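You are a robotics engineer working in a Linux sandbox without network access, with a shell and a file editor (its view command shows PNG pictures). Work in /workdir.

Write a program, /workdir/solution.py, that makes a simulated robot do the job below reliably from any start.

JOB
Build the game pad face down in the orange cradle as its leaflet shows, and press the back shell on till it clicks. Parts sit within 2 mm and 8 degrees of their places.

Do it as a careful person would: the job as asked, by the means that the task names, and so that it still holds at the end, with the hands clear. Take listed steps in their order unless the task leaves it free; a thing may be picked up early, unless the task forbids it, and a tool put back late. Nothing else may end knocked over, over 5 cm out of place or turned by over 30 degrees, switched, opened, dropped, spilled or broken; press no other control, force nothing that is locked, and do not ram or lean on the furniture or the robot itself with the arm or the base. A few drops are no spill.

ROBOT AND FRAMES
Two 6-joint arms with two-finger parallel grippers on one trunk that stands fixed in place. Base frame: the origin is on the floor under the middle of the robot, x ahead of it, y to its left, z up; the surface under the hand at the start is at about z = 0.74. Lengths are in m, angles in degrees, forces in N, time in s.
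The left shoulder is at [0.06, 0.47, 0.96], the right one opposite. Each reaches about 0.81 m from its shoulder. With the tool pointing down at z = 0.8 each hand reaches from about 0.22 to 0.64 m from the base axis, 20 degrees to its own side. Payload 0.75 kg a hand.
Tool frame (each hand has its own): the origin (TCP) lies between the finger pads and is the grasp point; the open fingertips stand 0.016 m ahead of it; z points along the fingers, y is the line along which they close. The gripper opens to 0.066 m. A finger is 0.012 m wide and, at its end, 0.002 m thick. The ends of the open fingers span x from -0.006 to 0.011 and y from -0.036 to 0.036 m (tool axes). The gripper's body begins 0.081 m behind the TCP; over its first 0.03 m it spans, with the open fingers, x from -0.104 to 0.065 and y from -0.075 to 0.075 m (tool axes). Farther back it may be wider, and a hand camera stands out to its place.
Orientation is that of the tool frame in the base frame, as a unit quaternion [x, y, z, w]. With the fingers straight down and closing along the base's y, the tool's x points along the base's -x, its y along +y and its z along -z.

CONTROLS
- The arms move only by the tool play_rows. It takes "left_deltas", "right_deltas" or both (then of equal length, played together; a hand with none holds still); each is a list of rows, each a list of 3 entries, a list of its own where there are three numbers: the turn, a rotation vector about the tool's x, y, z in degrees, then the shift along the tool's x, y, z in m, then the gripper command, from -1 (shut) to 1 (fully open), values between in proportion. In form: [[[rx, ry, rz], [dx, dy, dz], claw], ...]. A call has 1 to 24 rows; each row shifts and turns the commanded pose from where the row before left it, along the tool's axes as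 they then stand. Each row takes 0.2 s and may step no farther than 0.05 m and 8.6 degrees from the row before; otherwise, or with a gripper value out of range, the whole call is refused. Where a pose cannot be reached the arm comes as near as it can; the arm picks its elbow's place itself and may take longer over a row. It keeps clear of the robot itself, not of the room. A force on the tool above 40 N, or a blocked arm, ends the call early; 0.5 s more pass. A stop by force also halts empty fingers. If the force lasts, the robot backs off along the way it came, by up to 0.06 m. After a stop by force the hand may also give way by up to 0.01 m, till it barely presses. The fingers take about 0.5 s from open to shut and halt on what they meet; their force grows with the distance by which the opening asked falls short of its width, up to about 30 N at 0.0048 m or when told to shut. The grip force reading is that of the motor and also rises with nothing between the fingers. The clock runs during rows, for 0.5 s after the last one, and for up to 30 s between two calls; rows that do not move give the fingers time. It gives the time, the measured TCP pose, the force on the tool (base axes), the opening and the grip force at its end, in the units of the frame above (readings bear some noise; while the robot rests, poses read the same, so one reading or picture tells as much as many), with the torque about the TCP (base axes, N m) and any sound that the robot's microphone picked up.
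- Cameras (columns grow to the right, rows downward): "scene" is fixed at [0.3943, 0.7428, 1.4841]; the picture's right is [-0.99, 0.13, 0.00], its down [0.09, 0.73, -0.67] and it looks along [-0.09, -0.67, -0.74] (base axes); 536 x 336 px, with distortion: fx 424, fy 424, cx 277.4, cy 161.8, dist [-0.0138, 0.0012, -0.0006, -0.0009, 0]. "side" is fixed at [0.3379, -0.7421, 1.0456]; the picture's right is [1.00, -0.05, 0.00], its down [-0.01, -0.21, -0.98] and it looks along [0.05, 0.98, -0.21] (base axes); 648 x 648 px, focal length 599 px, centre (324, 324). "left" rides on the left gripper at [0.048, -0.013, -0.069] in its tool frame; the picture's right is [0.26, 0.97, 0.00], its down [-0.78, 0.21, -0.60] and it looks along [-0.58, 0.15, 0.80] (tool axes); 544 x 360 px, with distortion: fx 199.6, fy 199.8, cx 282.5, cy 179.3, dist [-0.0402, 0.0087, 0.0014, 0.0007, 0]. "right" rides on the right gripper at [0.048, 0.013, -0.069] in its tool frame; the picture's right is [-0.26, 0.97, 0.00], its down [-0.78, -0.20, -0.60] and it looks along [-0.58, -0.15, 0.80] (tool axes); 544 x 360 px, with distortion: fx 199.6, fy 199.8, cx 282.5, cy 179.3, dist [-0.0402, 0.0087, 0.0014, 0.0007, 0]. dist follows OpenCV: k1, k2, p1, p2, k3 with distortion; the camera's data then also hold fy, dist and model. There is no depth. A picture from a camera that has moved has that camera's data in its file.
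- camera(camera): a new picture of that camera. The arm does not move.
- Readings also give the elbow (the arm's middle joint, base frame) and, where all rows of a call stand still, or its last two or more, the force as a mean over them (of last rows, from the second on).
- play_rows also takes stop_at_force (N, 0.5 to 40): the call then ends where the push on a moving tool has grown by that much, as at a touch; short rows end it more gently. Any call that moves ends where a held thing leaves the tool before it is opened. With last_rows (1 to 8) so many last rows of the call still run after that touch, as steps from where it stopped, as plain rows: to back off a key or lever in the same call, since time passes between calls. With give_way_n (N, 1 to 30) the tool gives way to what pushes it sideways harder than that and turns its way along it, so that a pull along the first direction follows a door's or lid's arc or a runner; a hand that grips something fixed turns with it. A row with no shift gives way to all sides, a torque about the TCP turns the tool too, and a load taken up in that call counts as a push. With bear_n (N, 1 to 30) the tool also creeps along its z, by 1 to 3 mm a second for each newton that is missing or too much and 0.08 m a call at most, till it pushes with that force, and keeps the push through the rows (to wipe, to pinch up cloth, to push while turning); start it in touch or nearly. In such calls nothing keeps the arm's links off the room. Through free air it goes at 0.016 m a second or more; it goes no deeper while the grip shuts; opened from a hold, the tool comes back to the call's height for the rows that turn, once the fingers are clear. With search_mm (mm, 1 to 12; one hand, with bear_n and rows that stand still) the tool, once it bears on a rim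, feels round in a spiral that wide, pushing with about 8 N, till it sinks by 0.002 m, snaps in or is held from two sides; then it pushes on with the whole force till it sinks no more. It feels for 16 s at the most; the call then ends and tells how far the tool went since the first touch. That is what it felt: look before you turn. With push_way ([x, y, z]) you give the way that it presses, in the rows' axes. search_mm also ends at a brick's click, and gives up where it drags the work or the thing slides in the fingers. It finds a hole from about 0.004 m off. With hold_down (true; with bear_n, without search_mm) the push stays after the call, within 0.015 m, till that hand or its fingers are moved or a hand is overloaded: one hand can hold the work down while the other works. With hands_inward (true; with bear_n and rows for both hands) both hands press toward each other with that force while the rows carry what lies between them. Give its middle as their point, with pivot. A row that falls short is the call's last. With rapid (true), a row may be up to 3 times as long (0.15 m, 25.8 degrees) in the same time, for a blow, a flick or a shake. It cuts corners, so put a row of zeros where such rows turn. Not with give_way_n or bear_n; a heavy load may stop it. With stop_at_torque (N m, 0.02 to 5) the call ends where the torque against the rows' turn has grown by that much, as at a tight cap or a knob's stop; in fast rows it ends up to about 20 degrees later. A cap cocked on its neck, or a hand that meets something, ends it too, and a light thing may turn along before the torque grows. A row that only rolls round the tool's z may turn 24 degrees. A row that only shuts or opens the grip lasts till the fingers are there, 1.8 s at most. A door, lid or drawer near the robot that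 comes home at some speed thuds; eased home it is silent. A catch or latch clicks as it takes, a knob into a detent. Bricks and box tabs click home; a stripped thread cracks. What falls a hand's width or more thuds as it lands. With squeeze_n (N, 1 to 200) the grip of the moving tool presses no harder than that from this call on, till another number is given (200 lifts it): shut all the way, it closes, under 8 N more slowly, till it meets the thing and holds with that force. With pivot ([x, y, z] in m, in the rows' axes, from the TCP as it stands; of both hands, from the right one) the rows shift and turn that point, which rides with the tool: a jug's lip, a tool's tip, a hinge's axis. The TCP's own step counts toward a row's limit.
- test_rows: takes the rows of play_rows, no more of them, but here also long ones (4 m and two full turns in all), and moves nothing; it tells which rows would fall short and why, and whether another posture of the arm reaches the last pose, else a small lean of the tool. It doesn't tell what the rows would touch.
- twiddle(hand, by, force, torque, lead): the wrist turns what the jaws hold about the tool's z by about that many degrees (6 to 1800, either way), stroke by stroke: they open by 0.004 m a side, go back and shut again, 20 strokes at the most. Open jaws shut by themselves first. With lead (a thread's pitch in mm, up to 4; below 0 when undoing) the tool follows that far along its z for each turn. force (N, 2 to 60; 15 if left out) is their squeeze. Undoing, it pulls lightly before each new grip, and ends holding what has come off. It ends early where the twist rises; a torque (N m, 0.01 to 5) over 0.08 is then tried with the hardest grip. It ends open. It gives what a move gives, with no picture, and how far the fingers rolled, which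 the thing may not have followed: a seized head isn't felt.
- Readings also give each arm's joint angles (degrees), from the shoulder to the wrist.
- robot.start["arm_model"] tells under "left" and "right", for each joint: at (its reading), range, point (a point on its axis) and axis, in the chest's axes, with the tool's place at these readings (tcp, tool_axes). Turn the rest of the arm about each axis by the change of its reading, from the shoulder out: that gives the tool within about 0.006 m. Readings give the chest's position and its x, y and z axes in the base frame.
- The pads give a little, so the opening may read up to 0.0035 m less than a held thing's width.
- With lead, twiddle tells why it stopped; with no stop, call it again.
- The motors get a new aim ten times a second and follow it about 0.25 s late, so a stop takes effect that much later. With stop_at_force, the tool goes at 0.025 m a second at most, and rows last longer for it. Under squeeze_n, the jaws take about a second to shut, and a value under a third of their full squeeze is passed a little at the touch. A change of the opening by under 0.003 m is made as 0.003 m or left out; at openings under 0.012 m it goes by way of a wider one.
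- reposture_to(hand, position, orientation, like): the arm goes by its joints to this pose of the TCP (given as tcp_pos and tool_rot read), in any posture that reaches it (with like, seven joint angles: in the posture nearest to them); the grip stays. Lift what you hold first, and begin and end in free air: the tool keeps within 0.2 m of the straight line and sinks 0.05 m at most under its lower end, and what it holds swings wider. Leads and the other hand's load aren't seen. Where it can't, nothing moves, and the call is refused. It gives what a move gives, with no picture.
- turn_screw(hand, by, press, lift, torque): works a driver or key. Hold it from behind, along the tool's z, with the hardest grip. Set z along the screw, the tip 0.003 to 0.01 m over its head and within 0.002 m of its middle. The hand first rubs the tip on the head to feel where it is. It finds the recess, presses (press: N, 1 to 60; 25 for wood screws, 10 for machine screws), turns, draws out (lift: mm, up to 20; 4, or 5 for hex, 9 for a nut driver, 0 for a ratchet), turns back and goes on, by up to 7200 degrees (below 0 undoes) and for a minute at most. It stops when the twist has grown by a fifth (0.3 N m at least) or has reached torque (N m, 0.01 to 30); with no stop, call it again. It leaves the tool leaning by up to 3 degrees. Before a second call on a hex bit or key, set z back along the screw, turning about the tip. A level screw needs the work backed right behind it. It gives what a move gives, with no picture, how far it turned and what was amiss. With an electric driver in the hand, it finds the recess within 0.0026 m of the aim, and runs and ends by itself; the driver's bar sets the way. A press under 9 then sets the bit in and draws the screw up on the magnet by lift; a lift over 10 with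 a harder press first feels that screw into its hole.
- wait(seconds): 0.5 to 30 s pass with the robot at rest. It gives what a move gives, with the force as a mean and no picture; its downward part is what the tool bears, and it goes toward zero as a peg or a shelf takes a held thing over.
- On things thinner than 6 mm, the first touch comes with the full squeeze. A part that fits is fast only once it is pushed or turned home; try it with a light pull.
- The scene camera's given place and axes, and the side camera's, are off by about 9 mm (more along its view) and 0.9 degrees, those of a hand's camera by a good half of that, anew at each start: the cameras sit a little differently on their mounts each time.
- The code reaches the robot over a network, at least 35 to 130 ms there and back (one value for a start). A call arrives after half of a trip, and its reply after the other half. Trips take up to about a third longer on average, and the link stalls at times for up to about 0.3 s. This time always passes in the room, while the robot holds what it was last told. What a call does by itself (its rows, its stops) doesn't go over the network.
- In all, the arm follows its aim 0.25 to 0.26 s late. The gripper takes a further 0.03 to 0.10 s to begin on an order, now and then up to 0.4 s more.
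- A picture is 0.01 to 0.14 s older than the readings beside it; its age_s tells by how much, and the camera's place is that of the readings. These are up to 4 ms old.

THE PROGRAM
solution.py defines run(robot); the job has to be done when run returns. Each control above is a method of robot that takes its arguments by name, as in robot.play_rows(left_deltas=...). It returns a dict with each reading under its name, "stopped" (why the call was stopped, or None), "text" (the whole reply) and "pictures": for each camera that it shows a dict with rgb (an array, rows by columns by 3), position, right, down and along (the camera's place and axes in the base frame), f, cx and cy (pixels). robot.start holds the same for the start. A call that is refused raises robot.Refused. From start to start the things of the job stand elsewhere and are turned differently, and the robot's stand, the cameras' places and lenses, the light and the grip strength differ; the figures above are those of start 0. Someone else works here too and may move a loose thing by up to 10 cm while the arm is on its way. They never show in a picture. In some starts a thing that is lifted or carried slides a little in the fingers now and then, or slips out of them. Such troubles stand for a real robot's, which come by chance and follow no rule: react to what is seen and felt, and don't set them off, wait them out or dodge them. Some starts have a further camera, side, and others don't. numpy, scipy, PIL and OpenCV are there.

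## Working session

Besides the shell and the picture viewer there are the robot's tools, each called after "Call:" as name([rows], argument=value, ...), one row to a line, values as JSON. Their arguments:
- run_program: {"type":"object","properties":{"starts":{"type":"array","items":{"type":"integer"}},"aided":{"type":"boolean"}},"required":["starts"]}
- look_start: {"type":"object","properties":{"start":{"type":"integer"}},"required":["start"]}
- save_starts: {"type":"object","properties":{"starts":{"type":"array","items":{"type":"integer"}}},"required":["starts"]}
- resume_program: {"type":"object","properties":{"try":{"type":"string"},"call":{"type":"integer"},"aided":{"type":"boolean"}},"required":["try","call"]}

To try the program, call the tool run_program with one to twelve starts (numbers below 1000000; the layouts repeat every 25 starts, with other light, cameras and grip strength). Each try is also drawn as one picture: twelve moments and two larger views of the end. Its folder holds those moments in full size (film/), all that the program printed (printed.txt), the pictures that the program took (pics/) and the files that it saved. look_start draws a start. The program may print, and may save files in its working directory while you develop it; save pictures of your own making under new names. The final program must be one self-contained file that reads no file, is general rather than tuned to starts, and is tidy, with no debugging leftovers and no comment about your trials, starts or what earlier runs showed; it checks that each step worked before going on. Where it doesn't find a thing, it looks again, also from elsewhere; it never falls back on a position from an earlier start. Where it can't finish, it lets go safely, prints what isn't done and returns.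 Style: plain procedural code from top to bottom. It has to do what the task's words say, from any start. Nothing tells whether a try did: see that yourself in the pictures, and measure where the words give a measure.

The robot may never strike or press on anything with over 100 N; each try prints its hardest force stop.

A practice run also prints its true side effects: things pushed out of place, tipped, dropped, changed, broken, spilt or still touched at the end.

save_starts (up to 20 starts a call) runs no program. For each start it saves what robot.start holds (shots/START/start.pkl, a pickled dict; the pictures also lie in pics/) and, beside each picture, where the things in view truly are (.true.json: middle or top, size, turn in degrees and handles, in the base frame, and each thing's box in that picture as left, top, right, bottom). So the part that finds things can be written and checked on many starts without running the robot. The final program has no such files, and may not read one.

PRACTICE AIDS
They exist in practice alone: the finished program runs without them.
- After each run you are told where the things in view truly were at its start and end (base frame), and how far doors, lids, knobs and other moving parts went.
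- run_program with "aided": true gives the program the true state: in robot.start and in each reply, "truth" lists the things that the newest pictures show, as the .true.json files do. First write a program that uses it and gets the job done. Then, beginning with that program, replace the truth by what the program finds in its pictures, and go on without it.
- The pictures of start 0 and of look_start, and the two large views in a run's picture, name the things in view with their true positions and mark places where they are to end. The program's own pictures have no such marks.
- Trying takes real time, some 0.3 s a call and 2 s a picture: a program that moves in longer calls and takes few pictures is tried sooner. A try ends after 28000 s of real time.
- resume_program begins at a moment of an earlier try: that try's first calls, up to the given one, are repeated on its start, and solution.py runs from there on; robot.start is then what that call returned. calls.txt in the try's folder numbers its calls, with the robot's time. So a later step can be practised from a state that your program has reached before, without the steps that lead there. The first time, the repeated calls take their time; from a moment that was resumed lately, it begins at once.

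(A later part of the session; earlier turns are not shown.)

```bash
cd /workdir && cat src/f_seeing.py src/g_moving.py
```

```text
# ---------------------------------------------------------------- finding and following the parts in the pictures

MAP_CORNER, MAP_SIZE = np.array([0.04, -0.6]), np.array([800, 1200])
TARGET = 0


def camera_pose(picture):
    left, _, right = np.linalg.svd(np.c_[picture["right"], picture["down"], picture["along"]])
    return make_pose(left @ right, picture["position"])


def slid(view, pose, pixels, up):
    """The pose moved across the picture by so many pixels, level with where it was."""
    ray = rays(view, project(view, pose[:3, 3]) + pixels)
    return make_pose(pose[:3, :3], ray * (up @ pose[:3, 3]) / (up @ ray))


def calibrate_camera(arm, picture):
    """Learn from the open fingers how the camera sits on the hand, and from the mat how it sees colours."""
    view, mount = make_view(picture), inverse(forward(arm.hand, arm.q)) @ camera_pose(picture)
    mesh, up, guesses = finger_mesh(arm.opening), -mount[2, :3], []
    for depth in np.arange(-18, 19, 3) * MM:
        pose = shift(0, 0, depth) @ inverse(mount)
        for reach in (60, 16):
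            score, pixels = best_shift(view, [(FINGERS, mesh, pose)], FINGERS, up, reach)
            pose = slid(view, pose, pixels, np.array([0, 0, 1]))
        guesses.append((score, pose))
    doubt = adjoint(mount) @ variance(0.4, (4, 4, 8)) @ adjoint(mount).T
    fits = [fit_pose(view, [(FINGERS, mesh, pose)], FINGERS, up, pose, inverse(mount), doubt, WIDE_SEARCH)
            for _, pose in sorted(guesses, key=lambda guess: -guess[0])[:2]]
    fit = max(filter(None, fits), key=lambda fit: fit.quality)
    red, green, blue = view.image.transpose(2, 0, 1)
    mat = view.image[(green > 1.15 * red) & (green > 1.02 * blue) & (green > 60)]
    if fit.quality > arm.eye_quality and len(mat) > 10000:
        arm.eye, arm.eye_quality = fit.pose, fit.quality
        arm.gains = np.float32(PAINT["mat"] / np.median(mat, axis=0))
    note("eye", arm.hand, fit.share, fit.quality, arm.gains)  #dev


def tone(colours):
    """Colours on a scale on which light and shade count for little."""
    logs = np.log(np.maximum(np.float32(colours), 0) + 12)
    return logs - 0.75 * logs.mean(axis=-1, keepdims=True)


def unlike(view, paint):
    return np.linalg.norm(view.tones - tone(PAINT[paint]), axis=2)


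def look(job, arm):
    """A new picture from a hand's camera."""
    picture = job.robot.camera(camera=arm.hand)["pictures"][arm.hand]
    if arm.eye_quality < 0.5 and arm.opening > 0.06 and not load_of(job, arm):
        calibrate_camera(arm, picture)
    view = make_view(picture)
    view.image *= arm.gains
    view.arm, view.fingers = arm, (FINGERS, finger_mesh(arm.opening), arm.eye)
    view.tones = tone(cv2.GaussianBlur(view.image, (0, 0), 1.2)[::FINE, ::FINE])
    view.hidden = grow(render(view, [view.fingers], np.zeros(2), view.size, 1 / FINE).face > 0, 3)
    view.mat = (unlike(view, "mat") < 0.14) & ~view.hidden
    return view


def load_of(job, arm):
    return next((part for part in job.parts if part.parent is arm), None)


def world_in(view):
    """Pose of the base frame in the camera."""
    return view.arm.eye @ inverse(where(view.arm))


def note_bare_mat(job, view):
    """Mark on the map where this picture shows nothing but mat."""
    pose = world_in(view) @ shift(*MAP_CORNER, TABLE_Z)
    lens = np.array([[view.focal, 0, view.centre[0]], [0, view.focal, view.centre[1]], [0, 0, FINE]])
    to_picture = lens @ np.c_[pose[:3, 1] * MM, pose[:3, 0] * MM, pose[:3, 3]]
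    steep = rays(view, FINE * np.indices(view.mat.shape)[::-1].transpose(1, 2, 0)) @ pose[:3, 2] < -0.45
    job.bare |= cv2.warpPerspective(np.uint8(view.mat & steep), to_picture, job.bare.shape[::-1],
                                    flags=cv2.WARP_INVERSE_MAP | cv2.INTER_NEAREST) > 0


def scenery(job, view, part, pose):
    """The bodies to draw for a part at this pose in the camera: itself, the fingers and its neighbours."""
    def cone(thing, at):
        distance = norm(at[:3, 3])
        return at[:3, 3] / distance, np.arcsin(min(1, (norm(thing.size) / 2 + 0.012) / distance))

    bodies, camera = [(TARGET, part.mesh, pose), view.fingers], world_in(view)
    axis, width = cone(part, pose)
    for other in job.parts:
        if other is not part and other.pose is not None:
            at = camera @ where(other)
            other_axis, other_width = cone(other, at)
            if axis @ other_axis > np.cos(width + other_width):
                bodies.append((TARGET + 1, other.mesh, at))
    return bodies


def believable(fit):
    return fit is not None and fit.share > 0.55 and fit.count >= 10 and fit.tint < 0.16


def take_in(job, view, part, fit):
    pose, matrix = relative(job, view.arm, part)
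    surprise = to_twist(inverse(view.arm.eye @ pose) @ fit.pose)
    correct(job, matrix, fit.information, fit.information @ surprise + fit.pull,
            variance(0.08, 0.7 * norm(fit.pose[:3, 3])))


def track(job, view, part):
    """Fit a part near where it is expected, and correct the filter by it. False if it isn't seen there."""
    pose, matrix = relative(job, view.arm, part)
    pose, up = view.arm.eye @ pose, world_in(view)[:3, 2]
    if pose[2, 3] < 0.02:
        return False
    doubt = 4 * matrix @ job.doubt @ matrix.T + variance(0.5, 0.5)
    bodies = scenery(job, view, part, pose)
    reach = np.clip(np.sqrt(np.trace(doubt[3:, 3:])) * view.focal / pose[2, 3], 8, 80)
    guess = slid(view, pose, best_shift(view, bodies, TARGET, up, reach)[1], up) if reach > 14 else pose
    fit = fit_pose(view, bodies, TARGET, up, guess, pose, doubt, WIDE_SEARCH if reach > 14 else CLOSE_SEARCH)
    note_fit("track", job, view, part, fit, pose)  #dev
    if not believable(fit):
        return False
    surprise = to_twist(inverse(pose) @ fit.pose)
    if surprise @ np.linalg.solve(doubt, surprise) > 12:
        return False
    take_in(job, view, part, fit)
    return True


def patches(job, view, part):
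    """Patches on the mat of a part's colour and about its size, the likeliest first, as poses on the table."""
    distance, colour = unlike(view, part.paint), tone(PAINT[part.paint])
    known = [(TARGET, other.mesh, world_in(view) @ where(other)) for other in job.parts
             if other is not part and other.pose is not None and not part.upset]
    taken = grow(render(view, known, np.zeros(2), view.size, 1 / FINE).face > 0, 1)
    mask = (distance < unlike(view, "mat")) & (distance < 0.2 + 0.4 * norm(colour - colour.mean()))
    count, labels, stats, _ = cv2.connectedComponentsWithStats(np.uint8(mask & ~view.hidden & ~taken))
    camera, found = inverse(world_in(view)), []
    for label in 1 + np.flatnonzero(stats[1:, cv2.CC_STAT_AREA] >= 10):
        blob = labels == label
        ways = rays(view, FINE * np.argwhere(blob)[:, ::-1]) @ camera[:3, :3].T
        if ways[:, 2].max() > -0.15:
            continue
        points = camera[:2, 3] + ways[:, :2] * (TABLE_Z + 0.01 - camera[2, 3]) / ways[:, 2:]
        (x, y), sides, angle = cv2.minAreaRect(np.float32(points))
        misfit = norm(np.log((np.sort(sides) + 0.004) / (np.sort(part.size[:2]) + 0.004)))
        if misfit < 0.7 and 0.17 < x < 0.76 and abs(y) < 0.52:
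            rim = grow(blob, 5) & ~grow(blob, 2) & ~view.hidden
            surround = np.sum((view.mat | taken)[rim]) / (rim.sum() + 1)
            if surround > 0.3:
                pose = shift(x, y, TABLE_Z) @ rot("z", angle + 90 * (sides[1] > sides[0]))
                found.append((misfit + 3 * np.median(distance[blob]) - surround, pose))
    return [pose for _, pose in sorted(found, key=lambda entry: entry[0])]


def resting_poses(part):
    """The ways a part may lie at a spot, as (pose over the spot, doubt in the spot's axes)."""
    period = 360 // part.turns
    if part.kind == "key":
        turns = range(0, period, 15)
    else:
        turns = [base + extra for base in range(0, period, 90 if part.kind == "pad" else 180) for extra in (-7, 0, 7)]
    if part.kind not in ("pad", "board"):
        return [(rot("z", turn), variance((0.05, 0.05, 15), (15, 15, 0.05))) for turn in turns]
    leans = [("x", 0), ("x", 16), ("x", -16)] + [("y", 16), ("y", -16)] * (part.kind == "pad")
    return [(shift(0, 0, 0.006) @ rot("z", turn) @ rot(*lean), variance((8, 8, 15), (15, 15, 4)))
            for turn in turns for lean in leans]


def recognise(job, view, part, spot):
    """Try each way the part may lie at a spot on the table, and adopt the best if the picture bears it out."""
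    camera, hand = world_in(view), sensitivity(job, view.arm)
    up, others, guesses = camera[:3, 2], scenery(job, view, part, camera @ spot)[1:], []
    if (camera @ spot)[2, 3] < 0.03:
        return False
    reach = (0.008 + 0.15 * part.size[0]) * view.focal / (camera @ spot)[2, 3]
    for resting, doubt in resting_poses(part):
        pose, turn = camera @ spot @ resting, adjoint(inverse(resting))
        score, pixels = best_shift(view, [(TARGET, part.mesh, pose)] + others, TARGET, up, reach)
        guesses.append((score, slid(view, pose, pixels, up), turn @ doubt @ turn.T))
    best = None
    for _, pose, doubt in sorted(guesses, key=lambda guess: -guess[0])[:3]:
        sway = adjoint(inverse(pose) @ view.arm.eye) @ hand
        fit = fit_pose(view, [(TARGET, part.mesh, pose)] + others, TARGET, up, pose, pose,
                       doubt + sway @ job.doubt @ sway.T, WIDE_SEARCH)
        note_fit("recognise", job, view, part, fit, pose)  #dev
        if believable(fit) and (best is None or fit.quality > best[0].quality):
            best = fit, pose, doubt
    if best is None:
        return False
    fit, pose, doubt = best
    suppose(job, part, inverse(camera) @ pose, doubt)
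    take_in(job, view, part, fit)
    part.sure = norm(fit.pose[:3, 3]) < 0.19
    return True


def discover(job, view, part):
    """Look for a part anywhere in a picture, except where it was twice sought in vain."""
    spots = [spot for spot in patches(job, view, part)
             if sum(norm(spot[:2, 3] - place) < 0.02 for place in part.missed) < 2]
    return any(recognise(job, view, part, spot) for spot in spots[:3])


# ---------------------------------------------------------------- what the hands must keep clear of

STAND_FRONT, STAND_TOP = 0.175, 0.835


def hand_points(opening):
    """Points on the fingers and on the gripper's body, with its cameras, in the tool's frame."""
    points = [[(x, y, -73) for x in (-35, 0, 35) for y in np.linspace(-78, 78, 7)],
              [(x, y, z) for x, z in ((66, -73), (52, -62), (-70, -84), (-106, -92), (-106, -150), (0, -200))
               for y in (-25, 0, 25)]]
    for side in (1, -1):
        rings = [at_height(*level) for level in finger_levels(opening, side)]
        rings += [rings[-1] + share * (rings[-2] - rings[-1]) for share in (0.1, 0.2, 0.35, 0.5, 0.75)]
        points += rings + [(ring + np.roll(ring, 1, axis=0))[::2] / 2 for ring in rings]
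    return np.vstack(points) * MM


def cells(points):
    return tuple(np.clip(np.rint((points[:, :2] - MAP_CORNER) / MM), 0, MAP_SIZE - 1).astype(int).T)


def height_map(job, without=None):
    """How high the robot's stand and the known parts reach over each square millimetre."""
    heights = np.full(MAP_SIZE, TABLE_Z, np.float32)
    heights[:int((STAND_FRONT - MAP_CORNER[0]) / MM)] = STAND_TOP
    lens = SimpleNamespace(focal=10 / MM, centre=np.array([110, 110]))
    for part in job.parts:
        if part.pose is not None and part is not without:
            row, column = np.clip(np.ravel(cells(where(part)[None, :3, 3])), 110, MAP_SIZE - 110)
            above = shift(*(MAP_CORNER + (row * MM, column * MM)), TABLE_Z + 10) @ rot("z", -90) @ DOWN
            near = render(lens, [(TARGET, part.mesh, inverse(above) @ where(part))], np.zeros(2), (220, 220)).near
            window = heights[row - 110:row + 110, column - 110:column + 110]
            np.maximum(window, TABLE_Z + 10 - 1 / np.maximum(near, 0.1), out=window)
    return heights


def widened(heights, millimetres):
    return cv2.dilate(heights, np.ones((2 * millimetres + 1,) * 2, np.uint8))


def clearance(heights, points):
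    return float(np.min(points[:, 2] - heights[cells(points)]))


# ---------------------------------------------------------------- moving the arms

# A joint stays put until its command leads it by sag + friction. Per joint (degrees): a constant, the sag per
# load, the friction, and the friction per load. These are refined with every move.
LEAD = np.array([[0, 0, 0.22, 0], [0, -1.2, 0.2, 0.5], [0, -1.2, 0.15, 0.4],
                 [0, -8, 0.17, 0], [0, -8, 0.2, 0], [0, 0, 0.27, 0]], float)
LEAD_DOUBT = np.array([[0.05, 0, 0.1, 0], [0.2, 0.3, 0.1, 0.2], [0.2, 0.4, 0.1, 0.2],
                       [0.2, 6, 0.1, 2], [0.2, 6, 0.1, 2], [0.1, 0, 0.1, 0]])
COMMAND_SCATTER = twist_scale(0.15, 0.45)
SCATTER_SAMPLES = np.random.default_rng(0).standard_normal((400, 12))
JOINT_CHOICES = np.array(list(product((0, 1), repeat=6)))[1:]
PARK = {"left": shift(0.3, 0.42, 1.0) @ DOWN, "right": shift(0.3, -0.42, 1.0) @ DOWN}


def read_pose(reply, hand):
    return make_pose(Rotation.from_quat(reply[hand + "_tool_rot"]).as_matrix(), reply[hand + "_tcp_pos"])


def take_readings(job, reply):
    job.reply = reply
    for arm in job.arms:
        arm_moved(job, arm, joints_for(arm.hand, read_pose(reply, arm.hand)))
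        arm.opening = reply[arm.hand + "_gripper_width"]


def row_between(start, end, claw):
    step = to_twist(inverse(start) @ end)
    return [np.degrees(step[:3]).round(2).tolist(), step[3:].round(4).tolist(), claw]


def play(job, arm, poses, **options):
    """Take the arm's command through these poses. False if the robot cut the move short."""
    rows = []
    for pose in poses:
        while True:
            step = to_twist(inverse(arm.command) @ pose)
            pieces = np.ceil(max(np.degrees(norm(step[:3])) / 8.5, norm(step[3:]) / 0.049, 1))
            rows.append(row_between(np.eye(4), from_twist(step / pieces), arm.claw))
            arm.command = arm.command @ from_twist(np.r_[np.radians(rows[-1][0]), rows[-1][1]])
            if pieces == 1:
                break
    for first in range(0, len(rows), 24):
        take_readings(job, job.robot.play_rows(**{arm.hand + "_deltas": rows[first:first + 24]}, **options))
        job.heard += job.reply["text"]
        if job.reply["stopped"] or "out of reach" in job.reply["text"]:
            note("STOP", job.reply["stopped"], job.reply["text"][:200])  #dev
            arm.command, arm.in_step = forward(arm.hand, arm.q + friction(arm, arm.q)[0]), False
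            return False
    return True


def friction(arm, q):
    """For each joint the lead of the command at which it hangs slack, and the further lead at which it moves."""
    loads = gravity_loads(q)
    return arm.lead[:, 0] + arm.lead[:, 1] * loads, np.maximum(arm.lead[:, 2] + arm.lead[:, 3] * np.abs(loads), 0.05)


def joint_slopes(arm, q):
    return slopes_of(lambda angles: forward(arm.hand, angles), q)


def learn_friction(arm, step):
    """Refine the arm's leads from where it has come to rest after a move that ended with this step."""
    loads, way = gravity_loads(arm.q), np.sign(step)
    terms = np.c_[np.ones(6), loads, way, way * np.abs(loads)]
    scatter = np.sum((np.linalg.inv(joint_slopes(arm, arm.q)) * COMMAND_SCATTER) ** 2, axis=1) + 0.05 ** 2
    arm.lead_doubt[:, 0, 0] += (0.015 + 0.01 * min(norm(step), 10)) ** 2
    arm.lead_doubt[:, 2, 2] += 0.005 ** 2
    shared = np.einsum("jab,jb->ja", arm.lead_doubt, terms)
    gain = shared / (np.sum(shared * terms, axis=1) + scatter * (1 + 4 * scatter / (step ** 2 + 1e-9)))[:, None]
    miss = joints_for(arm.hand, arm.command) - arm.q - np.sum(terms * arm.lead, axis=1)
    note_lead(arm, step, miss)  #dev
    arm.lead += gain * np.clip(miss, -0.8, 0.8)[:, None]
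    arm.lead_doubt -= gain[:, :, None] * shared[:, None, :]


def get_in_step(job, arm):
    """In free air, give the arm an absolute command, so that the program knows what it is aiming at."""
    pose = forward(arm.hand, arm.q + friction(arm, arm.q)[0])
    try:
        take_readings(job, job.robot.reposture_to(hand=arm.hand, position=pose[:3, 3].tolist(),
                                                  orientation=Rotation.from_matrix(pose[:3, :3]).as_quat().tolist()))
    except job.robot.Refused:
        return
    arm.command, arm.in_step = pose, True


def claw_for(opening):
    return float(np.clip(opening / 0.033 - 1, -1, 1))


def set_jaws(job, arm, opening, squeeze=200):
    arm.claw = claw_for(opening)
    play(job, arm, [arm.command], squeeze_n=squeeze)


def route(job, arm, goal, margin):
    """Tool poses, a row apart, that lead to the goal with this margin over everything on the way."""
    load, start = load_of(job, arm), where(arm)
    heights, points = widened(height_map(job, load), 12), hand_points(arm.opening)
    if load:
        points = np.vstack([points, apply(load.pose, np.vstack([load.mesh.start, load.mesh.middle]))])
    angles = np.linspace(joints_for(arm.hand, start), joints_for(arm.hand, goal), 41)
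    wrists = np.linspace(apply(start, (0, 0, -HAND_LENGTH)), apply(goal, (0, 0, -HAND_LENGTH)), 41)
    poses = [make_pose(forward(arm.hand, q)[:3, :3], wrist) @ shift(0, 0, HAND_LENGTH) for q, wrist in zip(angles, wrists)]
    places = np.array([pose[:2, 3] for pose in poses])
    needed = np.array([max(0, margin - clearance(heights, apply(pose, points))) for pose in poses])
    lifts = np.max(needed - 0.5 * np.linalg.norm(places - places[:, None], axis=2), axis=1)
    poses = ([shift(0, 0, lift) @ start for lift in np.arange(0, lifts[0], 0.002)]
             + [shift(0, 0, lift) @ pose for lift, pose in zip(lifts, poses)]
             + [shift(0, 0, lift) @ goal for lift in np.arange(0, lifts[-1], 0.002)[::-1]])
    effort = np.cumsum([0] + [max(angle_between(a, b) / 7.5, norm(a[:3, 3] - b[:3, 3]) / 0.035, 1e-6)
                              for a, b in zip(poses, poses[1:])])
    pace = np.cumsum([0.25, 0.6] + [1] * int(np.ceil(max(effort[-1] - 1.7, 0))) + [0.6, 0.25])
    stops = np.minimum(np.interp(pace / pace[-1] * effort[-1], effort, np.arange(len(poses))), len(poses) - 1.000001)
    return [poses[int(stop)] @ from_twist(stop % 1 * to_twist(inverse(poses[int(stop)]) @ poses[int(stop) + 1]))
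            for stop in stops]


def travel(job, arm, goal):
    """Move through free air to a tool pose, after parking the other arm. False if it doesn't get there."""
    for other in job.arms:
        if other is not arm and not other.parked and goal is not PARK[arm.hand]:
            travel(job, other, PARK[other.hand])
    for margin in (0.02, 0.045):
        if not arm.in_step:
            low = clearance(height_map(job, load_of(job, arm)), apply(where(arm), hand_points(arm.opening)))
            if low < 0.04:
                play(job, arm, [shift(0, 0, lift) @ arm.command for lift in (0.01, 0.025, 0.04)])
            get_in_step(job, arm)
        path = np.array([arm.q] + [motor_angles(arm, pose) for pose in route(job, arm, goal, margin)])
        commands = []
        for q, step in zip(path[1:], np.diff(path, axis=0)):
            slack, band = friction(arm, q)
            commands.append(forward(arm.hand, q + slack + band * np.tanh(step / 0.05)))
        arrived = play(job, arm, commands + commands[-1:])
        arm.parked = arrived and goal is PARK[arm.hand]
        if arrived:
            learn_friction(arm, 2 * (path[-1] - path[-2]))
            return True
    return False


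def make_gauge(frame, degrees, millimetres):
    """Matrix that gives a twist of the tool a length over 1 where this frame in it strays by more than these."""
    return adjoint(inverse(frame)) / twist_scale(degrees, millimetres)[:, None]


def nudge(job, arm, goal, gauge, touching=False):
    """One short, straight move. Each command scatters a little, so it drives just those joints that give the
    best chance of ending within the gauge, and leaves the others to be held by their friction."""
    wanted = motor_angles(arm, goal)
    slopes, (slack, band) = joint_slopes(arm, wanted), friction(arm, wanted)
    effect = gauge @ slopes
    error = effect @ (arm.q - wanted)
    steps = -(np.linalg.pinv(effect * JOINT_CHOICES[:, None], 1e-9) @ error) * JOINT_CHOICES
    scatter = (SCATTER_SAMPLES[:, :6] * COMMAND_SCATTER) @ np.linalg.inv(slopes).T + SCATTER_SAMPLES[:, 6:] * 0.035
    pushes = (steps + np.sign(steps) * band)[:, None] + scatter
    misses = np.sum((error + (pushes - np.clip(pushes, -band, band)) @ effect.T) ** 2, axis=2)
    step = steps[np.argmax(np.mean((misses < 1) + 0.3 / (1 + misses), axis=1))]
    length = max(norm(slopes[3:] @ step) / 0.012, np.degrees(norm(slopes[:3] @ step)) / 4)
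    shares = np.sin(np.linspace(0, np.pi / 2, int(1.5 * length) + 2)) if length > 0.25 else [1]
    start = arm.q + slack + np.sign(step) * band
    moved = play(job, arm, [forward(arm.hand, start + share * step) for share in shares])
    if moved and not touching:
        learn_friction(arm, step)
    note("  nudge", step, "miss", gauge @ to_twist(inverse(goal) @ where(arm)))  #dev
    return moved


def settle(job, arm, goal, gauge, tries):
    """Nudge the tool until it is at the goal, as near as the gauge asks."""
    for left in range(tries, -1, -1):
        if norm(gauge @ to_twist(inverse(goal) @ where(arm))) < 1 + 0.5 * (1 - left / tries) ** 2:
            return True
        if not left or not nudge(job, arm, goal, gauge):
            return False
```

```bash
cd /workdir && cat src/h_plan.py src/i_job.py
```

```text
# ---------------------------------------------------------------- choosing a hand and a grasp

LEANS = (0, 10, -10, 19, -19, 27, -27, 34, -34, 40, -40, 46, -46)
WIDEST, TAKING_GAPE, LEAVING_GAPE = 0.066, 0.009, 0.005


def tip_height(pose):
    """Height of the lower corner of the fingertips."""
    return float(apply(pose, [FINGERTIP * (0, 0, 1), FINGERTIP * (2, 0, 1)])[:, 2].min())


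def grasps_of(part):
    """Ways to hold a part: the tool's pose in the part's frame, the width gripped, and how awkward it is."""
    grasps = []
    for (x, y, z, turn, width), lean in product(part.grips, LEANS):
        pose = (shift(x * MM, y * MM, z * MM) @ rot("z", turn) @ rot("y", lean) @ DOWN
                @ shift(*((0, 0, part.bite * MM) - FINGERTIP)))
        grasps.append(SimpleNamespace(pose=shift(0, 0, max(0, part.floor * MM - tip_height(pose))) @ pose,
                                      width=width * MM, cost=(lean / 28) ** 2 + (x / 35) ** 2 + (y / 20) ** 2))
    return grasps


def obstacles(job, part):
    """Height maps: of what is known, of that with a margin, and of a heap on all that isn't seen to be bare mat."""
    known = height_map(job, part)
    unknown = ~job.bare & (widened(height_map(job), 5) < TABLE_Z + MM)
    depth = cv2.distanceTransform(np.uint8(unknown), cv2.DIST_L2, 3)
    return widened(known, 1), widened(known, 4), widened(TABLE_Z + np.minimum(2 * MM * depth, 0.2), 4)


def strain(arm, pose, points, maps):
    """How near a tool pose comes to the arm's limits and to obstacles; infinite if it can't be taken."""
    q = joints_for(arm.hand, pose)
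    room = np.minimum(np.minimum(q, q - arm.errors[:6]) - JOINT_LOW, JOINT_HIGH - q + arm.errors[:6])
    if room.min() < 0:
        return np.inf
    hard, near, heap = (-clearance(heights, apply(pose, points)) - 2 * MM for heights in maps)
    if hard > 0:
        return np.inf
    return float(np.maximum(0, 1 - room / (10, 10, 35, 50, 25, 15)) ** 2 @ (1, 1, 5, 1, 2, 1)
                 + np.clip(near / 0.004, 0, 2) + np.clip(heap / 0.01, 0, 3))


def alike_turns(part):
    return [rot("z", turn) for turn in np.arange(part.turns) * 360 / part.turns]


def strains_at(job, part, pose, grasps, gape, maps):
    """Strain of each arm, with each grasp, at each of the part's equivalent turns."""
    turned = [pose @ turn for turn in alike_turns(part)]
    points = {width: hand_points(min(width + gape, WIDEST)) for width in {grasp.width for grasp in grasps}}
    return np.array([[[strain(arm, at @ grasp.pose, points[grasp.width], maps) for at in turned] for grasp in grasps]
                     for arm in job.arms])


def base_of(job, part):
    return job.cradle if part is job.shell else job.shell


def free_spots(job, part, yaws):
    """Poses on the bare mat with room for a part and the fingers round it."""
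    others = height_map(job, part) > TABLE_Z + MM
    own = grow(height_map(job) > TABLE_Z + MM, 8) & ~grow(others, 8) & (part.kind in ("shell", "lid", "key"))
    free = cv2.morphologyEx(np.uint8(job.bare | own & (part.parent is None)), cv2.MORPH_CLOSE, np.ones((3, 3), np.uint8))
    room = cv2.distanceTransform(free & ~others, cv2.DIST_L2, 3) * MM
    spine = np.outer(np.linspace(-0.5, 0.5, 9), (abs(part.size[0] - part.size[1]), 0, 0))
    spots = [shift(x, y, TABLE_Z) @ rot("z", yaw)
             for x, y, yaw in product(np.arange(0.24, 0.58, 0.012), np.arange(-0.3, 0.3, 0.012), yaws)]
    return [spot for spot in spots if room[cells(apply(spot, spine))].min() > part.size[1] / 2 + 0.013]


def make_plan(job, part):
    """The hand and grasp that take a part to its seat or, if no one grasp does that well, to a spot in between."""
    grasps, maps, start = grasps_of(part), obstacles(job, part), where(part)
    seat = where(base_of(job, part)) @ shift(0, 0, part.let_go * MM) @ part.seat
    awkward = np.array([grasp.cost for grasp in grasps])
    taking = strains_at(job, part, start, grasps, TAKING_GAPE, maps)
    for index in zip(*np.nonzero(taking < np.inf)):
        arm, pose = job.arms[index[0]], start @ rot("z", index[2] * 360 / part.turns) @ grasps[index[1]].pose
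        taking[index] += 0.3 * arm.parked + 0.5 * np.sqrt(angle_between(where(arm), pose) / 180)
    first, last = taking.min(axis=2) + awkward, strains_at(job, part, seat, grasps, LEAVING_GAPE, maps).min(axis=2)
    best, best_spot = first + last, None
    if best.min() > first.min() + (last + awkward).min() + 4:
        shoulders = [SHOULDER[HANDS[np.argmin(costs.min(axis=1))]][:2] for costs in (first, last + awkward)]
        yaws = [yaw_of(seat)] if part.turns > 2 else [yaw_of(seat) + extra for extra in (0, 45, -45, 90)]
        tried = []
        for spot in sorted(free_spots(job, part, yaws), key=lambda spot: 0.1 * norm(spot[:2, 3] - start[:2, 3])
                           + max(abs(norm(spot[:2, 3] - shoulder) - 0.5) for shoulder in shoulders)):
            if len(tried) < 16 and all(norm(spot[:3, 3] - other[:3, 3]) > 0.035 or angle_between(spot, other) > 1
                                       for other in tried):
                tried.append(spot)
                between = strains_at(job, part, spot, grasps, TAKING_GAPE, maps).min(axis=2)
                costs = first + between + (between + last + awkward).min() + 3
                if costs.min() < best.min():
                    best, best_spot = costs, spot
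    if best.min() == np.inf:
        return None
    hand, choice = np.unravel_index(best.argmin(), best.shape)
    grasp, turn = grasps[choice], alike_turns(part)[taking[hand, choice].argmin()]
    note("plan", part.name, HANDS[hand], part.grips[choice // len(LEANS)], "lean", LEANS[choice % len(LEANS)], "cost", best.min(), "spot", None if best_spot is None else best_spot[:2, 3], "q", joints_for(HANDS[hand], start @ turn @ grasp.pose).round())  #dev
    return SimpleNamespace(arm=job.arms[hand], grasp=turn @ grasp.pose, width=grasp.width, opening=grasp.opening,
                           spot=best_spot, cost=best.min())


# ---------------------------------------------------------------- looking round

# Where a hand looks from: x, y toward its own side, z, and how far the tool leans back.
FIRST_ROUND = ((0.33, 0.15, 1.0, 15), (0.40, 0.2, 1.0, 12), (0.46, 0.15, 1.0, 2))
CLOSER_ROUND = ((0.52, 0.3, 0.94, -8), (0.40, 0.32, 0.93, 8), (0.28, 0.3, 0.93, 12), (0.27, 0.08, 0.92, 8),
                (0.35, 0.08, 0.92, 5), (0.42, 0.1, 0.92, 0), (0.5, 0.12, 0.92, -12))


def survey_from(job, arm, x, y, z, lean):
    side = np.sign(SHOULDER[arm.hand][1])
    arm.claw = 1.0
    travel(job, arm, shift(x, y * side, z) @ rot("y", lean) @ rot("z", -15 * side) @ DOWN)
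    view = look(job, arm)
    for part in sorted(job.parts, key=lambda part: (part.pose is None, -part.size.prod())):
        if part.pose is None:
            discover(job, view, part)
        elif not part.done:
            track(job, view, part)
    note_bare_mat(job, view)


def search(job, part):
    """Look over the table from more and more places until the part is found."""
    for spots, arm in product((FIRST_ROUND, CLOSER_ROUND), sorted(job.arms, key=lambda arm: arm.parked)):
        for spot in spots:
            if part.pose is None:
                survey_from(job, arm, *spot)
    return part.pose is not None


def spot_under(part):
    pose = where(part)
    return shift(*pose[:2, 3], TABLE_Z) @ rot("z", yaw_of(pose))


def inspect(job, arm, part):
    """Look closely at a loose part. If it isn't where it was, seek it in the rest of the picture."""
    view, spot = look(job, arm), spot_under(part)
    if not (part.sure and track(job, view, part) or recognise(job, view, part, spot)):
        part.missed.append(spot[:2, 3])
        forget(job, part)
        discover(job, view, part)
    return part.pose is not None


# ---------------------------------------------------------------- picking up

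def hover_over(job, part):
    """Bring a hand over a part, with the part in plain view there. Gives the plan for taking it, or None."""
    arm = None
    for _ in range(5):
        plan = make_plan(job, part)
        if plan is None:
            return None
        hover = where(part) @ plan.grasp @ shift(0, 0, -0.04)
        if (plan.arm is arm and part.sure and angle_between(hover, where(arm)) < 12
                and norm(hover[:3, 3] - where(arm)[:3, 3]) < 0.02):
            return plan
        arm = plan.arm
        arm.claw = claw_for(max(plan.width + TAKING_GAPE, 0.04))
        if not travel(job, arm, hover) or not inspect(job, arm, part):
            return None
    return None


def close_on(job, plan, part):
    """Shut the fingers on a part. False, with the fingers open again, if they don't hold it."""
    arm = plan.arm
    set_jaws(job, arm, 0, part.squeeze)
    note("closed", arm.opening * 1e3, "of", plan.width * 1e3, "force", job.reply[arm.hand + "_gripper_force"], job.reply[arm.hand + "_contact_force"])  #dev
    if not -0.0045 < arm.opening - plan.width < 0.002:
        set_jaws(job, arm, plan.width + TAKING_GAPE)
        return False
    planned = inverse(plan.grasp)
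    slip = to_twist(shift(*-FINGERTIP) @ relative(job, arm, part)[0] @ plan.grasp @ shift(*FINGERTIP))
    held = shift(*FINGERTIP) @ from_twist(slip * (1, 1, 0, 1, 0, 1)) @ shift(*-FINGERTIP) @ planned
    suppose(job, part, held, grip_doubt(held, (2, 2, 1.5), (0.7, 0.2, 0.6)), arm)
    return True


def grip_doubt(held, degrees, millimetres):
    """Covariance of a held part's pose, from how it may turn and slide between the fingertips."""
    change = adjoint(inverse(held) @ shift(*FINGERTIP - (0, 0, 0.002)))
    return change @ variance(degrees, millimetres) @ change.T


def pick_up(job, part):
    """Take hold of a part. Gives the plan by which it is held, or None."""
    plan = hover_over(job, part)
    if plan is None:
        return None
    arm, tips = plan.arm, shift(*FINGERTIP)
    arm.claw = claw_for(plan.width + TAKING_GAPE)
    back = shift(0, 0, (part.size[2] + 0.005 - tip_height(plan.grasp)) / plan.grasp[2, 2])
    nudge(job, arm, where(part) @ plan.grasp @ back, make_gauge(tips, 1, 1))
    if not track(job, look(job, arm), part):
        part.sure = False
        return None
    goal = where(part) @ plan.grasp
    sunk = TABLE_Z + MM - tip_height(goal)
    gauge = make_gauge(tips, (0.8, 1.5, 1.5), (1.0, 0.6, 0.9) if part.kind == "key" else (1.5, 1.0, 1.0))
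    settle(job, arm, shift(0, 0, max(sunk, 0)) @ goal, gauge, 6)
    if sunk > 0:
        nudge(job, arm, shift(0, 0, sunk - 0.003) @ goal, gauge, touching=True)
        note("tips over table", (tip_height(where(arm)) - TABLE_Z) * 1e3)  #dev
    if not arm.in_step or not close_on(job, plan, part):
        nudge(job, arm, where(arm) @ shift(0, 0, -0.025), make_gauge(tips, 1, 1))
        part.sure = False
        return None
    return plan


# ---------------------------------------------------------------- putting down

def watch_load(job, arm, part):
    """Look at the held part and at the assembly. False if the part is no longer in the hand."""
    view = look(job, arm)
    for landmark in (job.cradle, job.shell):
        if landmark is job.cradle or landmark.done:
            track(job, view, landmark)
    loosen(job, part, grip_doubt(part.pose, 0.5, (0.15, 0.05, 0.15)))
    if track(job, view, part):
        return True
    loosen(job, part, grip_doubt(part.pose, (3, 8, 3), (4, 0.3, 4)))
    return track(job, view, part)


def tool_for(part, pose, height=0.0):
    """The tool pose that holds a part so many millimetres over a pose."""
    return shift(0, 0, height * MM) @ pose @ inverse(part.pose)


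def easiest_turn(job, arm, part, pose):
    """Of the turns of a held part that look alike at this pose, the one that strains the arm least."""
    maps, points = obstacles(job, part), hand_points(min(arm.opening + LEAVING_GAPE, WIDEST))
    costs = [(strain(arm, tool_for(part, pose @ turn), points, maps)
              + 0.002 * norm(joints_for(arm.hand, tool_for(part, pose @ turn)) - arm.q), turn)
             for turn in alike_turns(part)]
    cost, turn = min(costs, key=lambda entry: entry[0])
    return turn if cost < np.inf else None


def load_gauge(part, play, height):
    """Gauge for a held part: within play (mm) sideways at its ends, within height (mm), and about level."""
    half = part.size / 2 / MM
    tilts = np.minimum(np.degrees(1.2 / half[1::-1]), 2.5)
    return make_gauge(part.pose, np.r_[tilts, min(np.degrees(1.4 * play / half[0]), 4)], (play, play, height))


def line_up(job, arm, part, seat):
    """Line a held part up just over its guides and sink it into them, by the shoulder alone if that can be."""
    swing = adjoint(inverse(part.pose)) @ joint_slopes(arm, arm.q)[:, 1]
    way, gauge = swing[3:] / swing[5], load_gauge(part, part.play, 2.5)
    gauge[3:5] -= np.outer(way[:2], gauge[5]) * 2.5 / part.play
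    gate = shift(0, 0, part.gate * MM) @ seat
    settle(job, arm, tool_for(part, gate @ shift(*0.003 * way)), gauge, 12)
    nudge(job, arm, tool_for(part, gate @ shift(*-0.0028 * way)), gauge, touching=True)


def height_over(part, pose):
    return float(where(part)[2, 3] - pose[2, 3]) / MM


def let_go(job, arm, part, parent):
    """Open the fingers a little and draw the hand back."""
    attach(job, part, parent)
    set_jaws(job, arm, arm.opening + LEAVING_GAPE + MM)
    nudge(job, arm, shift(0, 0, 0.015) @ where(arm) @ shift(0, 0, -0.015), make_gauge(shift(*FINGERTIP), 1, 1))


def put_down(job, arm, part, spot):
    """Set a held part down on the mat."""
    turn = easiest_turn(job, arm, part, spot)
    spot = spot if turn is None else spot @ turn
    travel(job, arm, tool_for(part, spot, 12))
    watch_load(job, arm, part)
    nudge(job, arm, tool_for(part, spot, -1), load_gauge(part, 1, 1), touching=True)
    note("put down at", height_over(part, spot))  #dev
    let_go(job, arm, part, None)
    part.sure = False


def put_in(job, arm, part):
    """Lower a held part into its seat and let go of it there."""
    base = base_of(job, part)
    turn = easiest_turn(job, arm, part, shift(0, 0, part.let_go * MM) @ where(base) @ part.seat)
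    seat = part.seat @ turn
    if part.size[0] > 0.1:
        aside = where(base)[:3, 1] * -0.045
        travel(job, arm, shift(*aside) @ tool_for(part, where(base) @ seat, part.gate + 30))
        watch_load(job, arm, part)
        nudge(job, arm, tool_for(part, where(base) @ seat, part.gate + 20), load_gauge(part, 1, 1))
    else:
        travel(job, arm, tool_for(part, where(base) @ seat, part.gate + 25))
        watch_load(job, arm, part)
    for _ in range(5):
        nudge(job, arm, tool_for(part, where(base) @ seat, part.gate + 5), load_gauge(part, 1, 1))
        watch_load(job, arm, part)
        line_up(job, arm, part, where(base) @ seat)
        note("at gate", to_twist(inverse(where(base) @ seat) @ where(part)) * _U, job.reply[arm.hand + "_contact_force"])  #dev
        nudge(job, arm, tool_for(part, where(base) @ seat, part.let_go - 1), load_gauge(part, 1, 1), touching=True)
        note("at seat", to_twist(inverse(where(base) @ seat) @ where(part)) * _U, job.reply[arm.hand + "_contact_force"])  #dev
        loosen(job, job.shell, variance((0, 0, 0.2), (0.3, 0.3, 0)))
        watch_load(job, arm, part)
        note("seen at", to_twist(inverse(where(base) @ seat) @ where(part)) * _U)  #dev
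        if height_over(part, where(base) @ seat) < (part.gate + part.let_go) / 2:
            break
    let_go(job, arm, part, base)
    suppose(job, part, seat, variance((1, 1, 1), (0.4, 0.4, 1.5)), base)
    view = look(job, arm)
    track(job, view, base)
    part.done = track(job, view, part)
    note("RESULT", part.name, part.done, to_twist(inverse(seat) @ part.pose) * _U)  #dev
    if part is job.shell:
        read_rings(job, view)


def read_rings(job, view):
    """Give each button the hole whose ring has its colour."""
    job.shell.mesh = make_mesh(front_shell_faces(BUTTON_COLOURS))
    for part in job.parts:
        if part.name.endswith("button"):
            part.seat[:2, 3] = np.array(BUTTON_HOLES[BUTTON_COLOURS.index(part.paint)]) * MM


# ---------------------------------------------------------------- the job

def begin(robot):
    """Set up the two arms, the parts and the filter."""
    arms, parts = [], make_parts()
    for index, hand in enumerate(HANDS):
        reading = read_pose(robot.start, hand)
        arms.append(SimpleNamespace(
            kind="arm", hand=hand, slot=len(ARM_DOUBT) * index + np.arange(len(ARM_DOUBT)),
            errors=np.zeros(len(ARM_DOUBT)), q=joints_for(hand, reading), command=reading, in_step=False,
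            parked=False, opening=robot.start[hand + "_gripper_width"], claw=1.0, eye_quality=-1.0,
            lead=LEAD.copy(), lead_doubt=np.array([np.diag(row ** 2) for row in LEAD_DOUBT])))
        calibrate_camera(arms[-1], robot.start["pictures"][hand])
    for index, part in enumerate(parts):
        part.slot = 2 * len(ARM_DOUBT) + 6 * index + np.arange(6)
    return SimpleNamespace(robot=robot, reply=robot.start, heard="", arms=arms, parts=parts, cradle=parts[0],
                           shell=parts[1], bare=np.zeros(MAP_SIZE, bool),
                           doubt=np.diag(np.r_[ARM_DOUBT, ARM_DOUBT, np.zeros(6 * len(parts))] ** 2))


def install(job, part):
    """Bring one part to its seat, trying again after whatever goes wrong."""
    for _ in range(3):
        if not search(job, part):
            return False
        plan = pick_up(job, part)
        if plan and plan.spot is not None:
            put_down(job, plan.arm, part, plan.spot)
        elif plan:
            put_in(job, plan.arm, part)
            return True
    return False


def run(robot):
    job = resumed(robot)  #dev
    if job is None:  #dev
        job = begin(robot)
        DEV.job = job  #dev
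        for arm, spot in product(job.arms[::-1], FIRST_ROUND):
            survey_from(job, arm, *spot)
        search(job, job.cradle)
        if yaw_of(job.cradle.pose) > 0:
            job.shell.seat = job.shell.seat @ rot("z", 180)
    for part in job.parts[1:]:
        if part.done: continue  #dev
        checkpoint(job, part)  #dev
        if not install(job, part):
            print("Not done:", part.name)
            return
```

```bash
cd /workdir && cat exp/devhooks.py tools/build.py tools/off.py exp/t13.py tools/mont.py tools/truth.py; ls runs exp
```

```text
import pickle as _pickle, time as _time, os as _os, traceback as _tb
np.set_printoptions(precision=2, suppress=True, linewidth=200)
DEV = SimpleNamespace(calls=[], notes=[], leads=[], fits=[], replay=False, hook=None, job=None)
_U = np.array([57.296] * 3 + [1e3] * 3)
def note(*a):
    s = f"[{len(DEV.calls)}] " + " ".join(f"{x:.2f}" if isinstance(x, (float, np.floating)) else str(x) for x in a)
    DEV.notes.append(s)
def note_fit(what, job, view, part, fit, pose):
    if DEV.hook: DEV.hook(what, job, view, part, fit, pose)
    if fit is None: return note("  " + what, part.name, "none")
    note("  " + what, part.name, f"s{fit.share:.2f} q{fit.quality:.2f} n{fit.count} t{fit.tint:.2f} d{norm(fit.pose[:3, 3]):.2f}", to_twist(inverse(pose) @ fit.pose) * _U)
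    DEV.fits.append(dict(call=len(DEV.calls), what=what, name=part.name, hand=view.arm.hand, q=view.arm.q, eye=view.arm.eye, held=getattr(load_of(job, view.arm), 'name', None), fit=vars(fit)))
def note_lead(arm, step, miss):
    DEV.leads.append((arm.hand, arm.q, joints_for(arm.hand, arm.command), step, miss, len(DEV.calls)))
RESUME = None
def checkpoint(job, part):
    note("=====", part.name, "t", job.reply["time_s"])
    if not DEV.replay:
        d = dict(vars(job)); d.pop("robot"); d["reply"] = dict(job.reply); d["bare"] = np.packbits(job.bare)
        _pickle.dump(d, open(f"ck_{job.parts.index(part) if 0 else [p.name for p in job.parts].index(part.name)}.pkl", "wb"))
def resumed(robot):
    if RESUME is None: return None
    d = _pickle.loads(RESUME); d["bare"] = np.unpackbits(d["bare"]).reshape(MAP_SIZE) > 0
    DEV.job = SimpleNamespace(robot=robot, **d)
    for p, n in zip(DEV.job.parts, make_parts()):
        for k, v in vars(n).items():
            if k in KINDS[n.kind] or k == "grips" or not hasattr(p, k) or k == "mesh" and p.kind != "shell": setattr(p, k, v)
    return DEV.job
class _Rec:
    def __init__(s, robot): s.r = robot; s.start = robot.start; s.Refused = robot.Refused
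    def __getattr__(s, name):
        def f(**kw):
            try: r = getattr(s.r, name)(**kw)
            except s.r.Refused as e:
                DEV.calls.append((name, kw, str(e))); note("REFUSED", name, e); raise
            c = dict(r)
            if c.get('pictures'): c['pictures'] = {k: {**p, 'rgb': cv2.imencode('.png', p['rgb'])[1]} for k, p in c['pictures'].items()}
            DEV.calls.append((name, kw, c))
            odd = [l for l in r.get('text', '').split('\n') if name != 'camera' and 'every row' not in l and not l.startswith(('time_s', 'left', 'right', 'chest'))]
            if odd: note("TEXT", name, " | ".join(odd)[:300])
            return r
        return f
_run = run
def run(robot):
    t = _time.time(); c = _time.process_time()
    try: _run(_Rec(robot))
    except Exception:
        note(_tb.format_exc()); raise
    finally:
        if not DEV.replay:
            note("real", _time.time() - t, "cpu", _time.process_time() - c)
            open('notes.txt', 'w').write("\n".join(DEV.notes) + "\n")
            _pickle.dump(dict(start=dict(robot.start), calls=DEV.calls, leads=DEV.leads, fits=DEV.fits, resume=RESUME), open('log.pkl', 'wb'))
import glob,sys,re
def build(final=False,extra=()):
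    s="\n\n".join(open(f).read().strip('\n')+"\n" for f in sorted(glob.glob('/workdir/src/*.py'))+list(extra))
    if final: return "".join(l for l in s.splitlines(True) if not l.rstrip().endswith('#dev'))
    return s+open('/workdir/exp/devhooks.py').read()
if __name__=='__main__':
    s=build('final' in sys.argv,[a for a in sys.argv[1:] if a.endswith('.py')])
    for a in sys.argv[1:]:
        if a.endswith('.pkl'):
            import zlib,base64,pickle,os
            b=open(a,'rb').read();s+=f"import zlib,base64\nRESUME=zlib.decompress(base64.b64decode({base64.b64encode(zlib.compress(b))}))\n"
            t=pickle.loads(b)['reply']['time_s'];L=[l.split() for l in open(os.path.dirname(a)+'/calls.txt') if l[0].isdigit()]
            i=min(range(len(L)),key=lambda i:abs(float(L[i][1])-t)+10*(L[i][3]=='camera'))
            while i+1<len(L) and L[i+1][3]=='camera': i+=1
            print('resume at call',L[i])
    compile(s,'solution.py','exec')
    open('/workdir/solution.py','w').write(s);print(s.count('\n'),'lines')
import sys,pickle,time,json,glob
sys.path.insert(0,'/workdir/tools')
import build as _b, truth as _t
_src=_b.build();open('/tmp/sol.py','w').write(_src)
exec(compile(_src,'/tmp/sol.py','exec'))
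DEV.replay=True
def overlay(view,bodies,owner=None,margin=20,gam=.7):
    c,s=window_for(view,bodies,owner,margin) if owner is not None else (np.zeros(2,int),view.size)
    z=4 if s.max()<150 else 2 if s.max()<400 else 1
    d=render(view,bodies,c,s,z);im=np.clip(cut_out(view,c,s),0,255)
    im=cv2.resize((255*(im/255)**gam).astype('u1'),None,fx=z,fy=z,interpolation=cv2.INTER_CUBIC)
    n=d.normal[d.face];pa=d.paint[d.face];e=np.zeros(d.face.shape,bool)
    e[1:]|=(np.abs(n[1:]-n[:-1]).sum(2)>.62)|(pa[1:]!=pa[:-1])|(np.abs(d.near[1:]-d.near[:-1])>.3);e[:,1:]|=(np.abs(n[:,1:]-n[:,:-1]).sum(2)>.62)|(pa[:,1:]!=pa[:,:-1])|(np.abs(d.near[:,1:]-d.near[:,:-1])>.3)
    im[e]=im[e]*.45+np.array([255,0,0])*.55
    return im[:,:,::-1].copy()
def sheet(ims,out,cols,w,labels=None):
    h=int(w*np.median([i.shape[0]/i.shape[1] for i in ims]));o=[]
    for n,i in enumerate(ims):
        k=min(w/i.shape[1],h/i.shape[0]);i=cv2.resize(i,None,fx=k,fy=k,interpolation=cv2.INTER_AREA if k<1 else cv2.INTER_LINEAR)[:h,:w]
        o.append(np.pad(i,((0,h-i.shape[0]),(0,w-i.shape[1]),(0,0))))
        if labels: cv2.putText(o[-1],str(labels[n]),(2,12),0,.42,(0,255,255),1)
    while len(o)%cols:o.append(o[0]*0)
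    cv2.imwrite(out,np.vstack([np.hstack(o[i:i+cols]) for i in range(0,len(o),cols)]))
class Stop(BaseException): pass
class Replay:
    class Refused(Exception): pass
    def __init__(s,d,upto=10**9):
        s.L=pickle.load(open(glob.glob(f'/workdir/runs/{d}*/log.pkl')[0] if '_' not in d else f'/workdir/runs/{d}/log.pkl','rb'));s.start=s.L['start'];s.i=0;s.upto=upto
        globals()['RESUME']=s.L.get('resume')
        DEV.calls.clear();DEV.notes.clear();DEV.fits.clear();DEV.leads.clear()
    def __getattr__(s,name):
        def f(**kw):
            if s.i>=min(s.upto,len(s.L['calls'])): raise Stop('end')
            n,k,r=s.L['calls'][s.i];s.i+=1
            if n!=name: raise Stop(f'diverged at {s.i}: {n} vs {name}')
            if isinstance(r,str): raise s.Refused(r)
            r=dict(r)
            if r.get('pictures'): r['pictures']={k:{**p,'rgb':cv2.imdecode(p['rgb'],1)} for k,p in r['pictures'].items()}
            return r
        return f
def replay(d,upto=10**9):
    try: run(Replay(d,upto))
    except Stop as e:
        if 'end' not in str(e): print(e)
    return DEV.job
exec(open('/workdir/tools/off.py').read())
# planner on all layouts with true poses; cradle from the start pictures
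N={'front shell':'front shell','direction key':'direction key','circuit board':'pad circuit board','back shell':'back shell'}
for s in range(int(sys.argv[1]),int(sys.argv[2])):
    st=pickle.load(open(f'shots/{s}/start.pkl','rb'))
    rb=SimpleNamespace(start=st,camera=lambda camera:st);job=begin(rb);T=_t.load(s);job.bare[:]=True
    for p in job.parts[1:]:
        n=N.get(p.name,'menu key' if 'menu key' in p.name else 'pad button' if p.name.endswith('button') else p.name)
        t=next((t for t in T if isinstance(t,dict) and t.get('name')==n),None)
        if t is None: continue
        T.remove(t);suppose(job,p,shift(*t['centre'][:2],t['foot_top_z'][0])@rot('z',t['yaw']),variance((.1,.1,.5),(.5,.5,.1)))
    for arm in job.arms[::-1]:
        v=look(job,arm)
        for p in(job.shell,job.parts[-1]): track(job,v,p)
        if job.cradle.pose is None: discover(job,v,job.cradle)
    if job.cradle.pose is None: print(s,'no cradle');continue
    if yaw_of(job.cradle.pose)>0: job.cradle.pose=job.cradle.pose@rot('z',180)
    for p,(x,y) in zip(job.parts[5:9],BUTTON_HOLES): p.seat[:2,3]=x*MM,y*MM
    out=[];t0=time.time()
    for p in job.parts[1:]:
        if p.pose is None: out.append('?');continue
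        o=''
        for k in range(3):
            pl=make_plan(job,p)
            if pl is None: o+='NONE';break
            w=DEV.notes[-1].split();o+=f"{pl.arm.hand[0]}{w[w.index('lean')+1]}:{pl.cost:.0f}"
            if pl.spot is None: break
            p.pose=pl.spot;o+='>'
        p.pose=where(base_of(job,p))@p.seat;out.append(o)
    print(s,job.cradle.pose[:2,3].round(2),round(yaw_of(job.cradle.pose)),' '.join(out),f'{time.time()-t0:.0f}s')
import sys,cv2,numpy as np,glob,os
# usage: mont.py out cols scale [rot] [crop=x0,y0,x1,y1] files...
out,cols,sc=sys.argv[1],int(sys.argv[2]),float(sys.argv[3]); fs=sys.argv[4:]
rot=False;crop=None;gam=1
while fs[0]=='rot' or '=' in fs[0]:
    a=fs.pop(0)
    if a=='rot': rot=True
    elif a.startswith('crop='): crop=list(map(int,a[5:].split(',')))
    elif a.startswith('gam='): gam=float(a[4:])
ims=[]
for f in fs:
    im=cv2.imread(f)
    if crop: im=im[crop[1]:crop[3],crop[0]:crop[2]]
    if rot: im=im[::-1,::-1]
    if gam!=1: im=(255*(im/255.)**gam).astype(np.uint8)
    im=cv2.resize(im,None,fx=sc,fy=sc,interpolation=cv2.INTER_CUBIC if sc>=1 else cv2.INTER_AREA)
    cv2.putText(im,os.path.basename(f)[:-4],(3,14),0,0.5,(0,255,255),1)
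    ims.append(im)
H=max(i.shape[0] for i in ims);W=max(i.shape[1] for i in ims)
ims=[np.pad(i,((0,H-i.shape[0]),(0,W-i.shape[1]),(0,0))) for i in ims]
while len(ims)%cols: ims.append(ims[0]*0)
cv2.imwrite(out,np.vstack([np.hstack(ims[i:i+cols]) for i in range(0,len(ims),cols)]))
import json,glob,sys
def load(s):
    out={}
    for f in sorted(glob.glob(f'/workdir/shots/{s}/pics/*.true.json')):
        d=json.load(open(f))
        for t in d['things']:
            t=dict(t); t.pop('box',None)
            out[(t['name'],tuple(t.get('centre',t.get('top',[]))))]=t
        for k in d:
            if k not in('things','time_s'): out[(k,)]=d[k]
    return list(out.values())
if __name__=='__main__':
    for s in sys.argv[1:]:
        print('---',s)
        for t in load(s): print(t)
exp:
base.py
devhooks.py
e1.py
e2.py
e3.py
e4.py
e5.py
e6.py
he5.pkl
k6left.pkl
k6right.pkl
old_kin.py
old_vision.py
par.json
pmodels.py
sh5.pkl
t1.py
t10.py
t11.py
t12.py
t13.py
t2.py
t3.py
t4.py
t5.py
t6.py
t7.py
t8.py
t9.py

runs:
003_start7
004_start18
005_start1
006_start8
007_start8
008_start3
009_start0
009_start1
010_start8
011_start2
```

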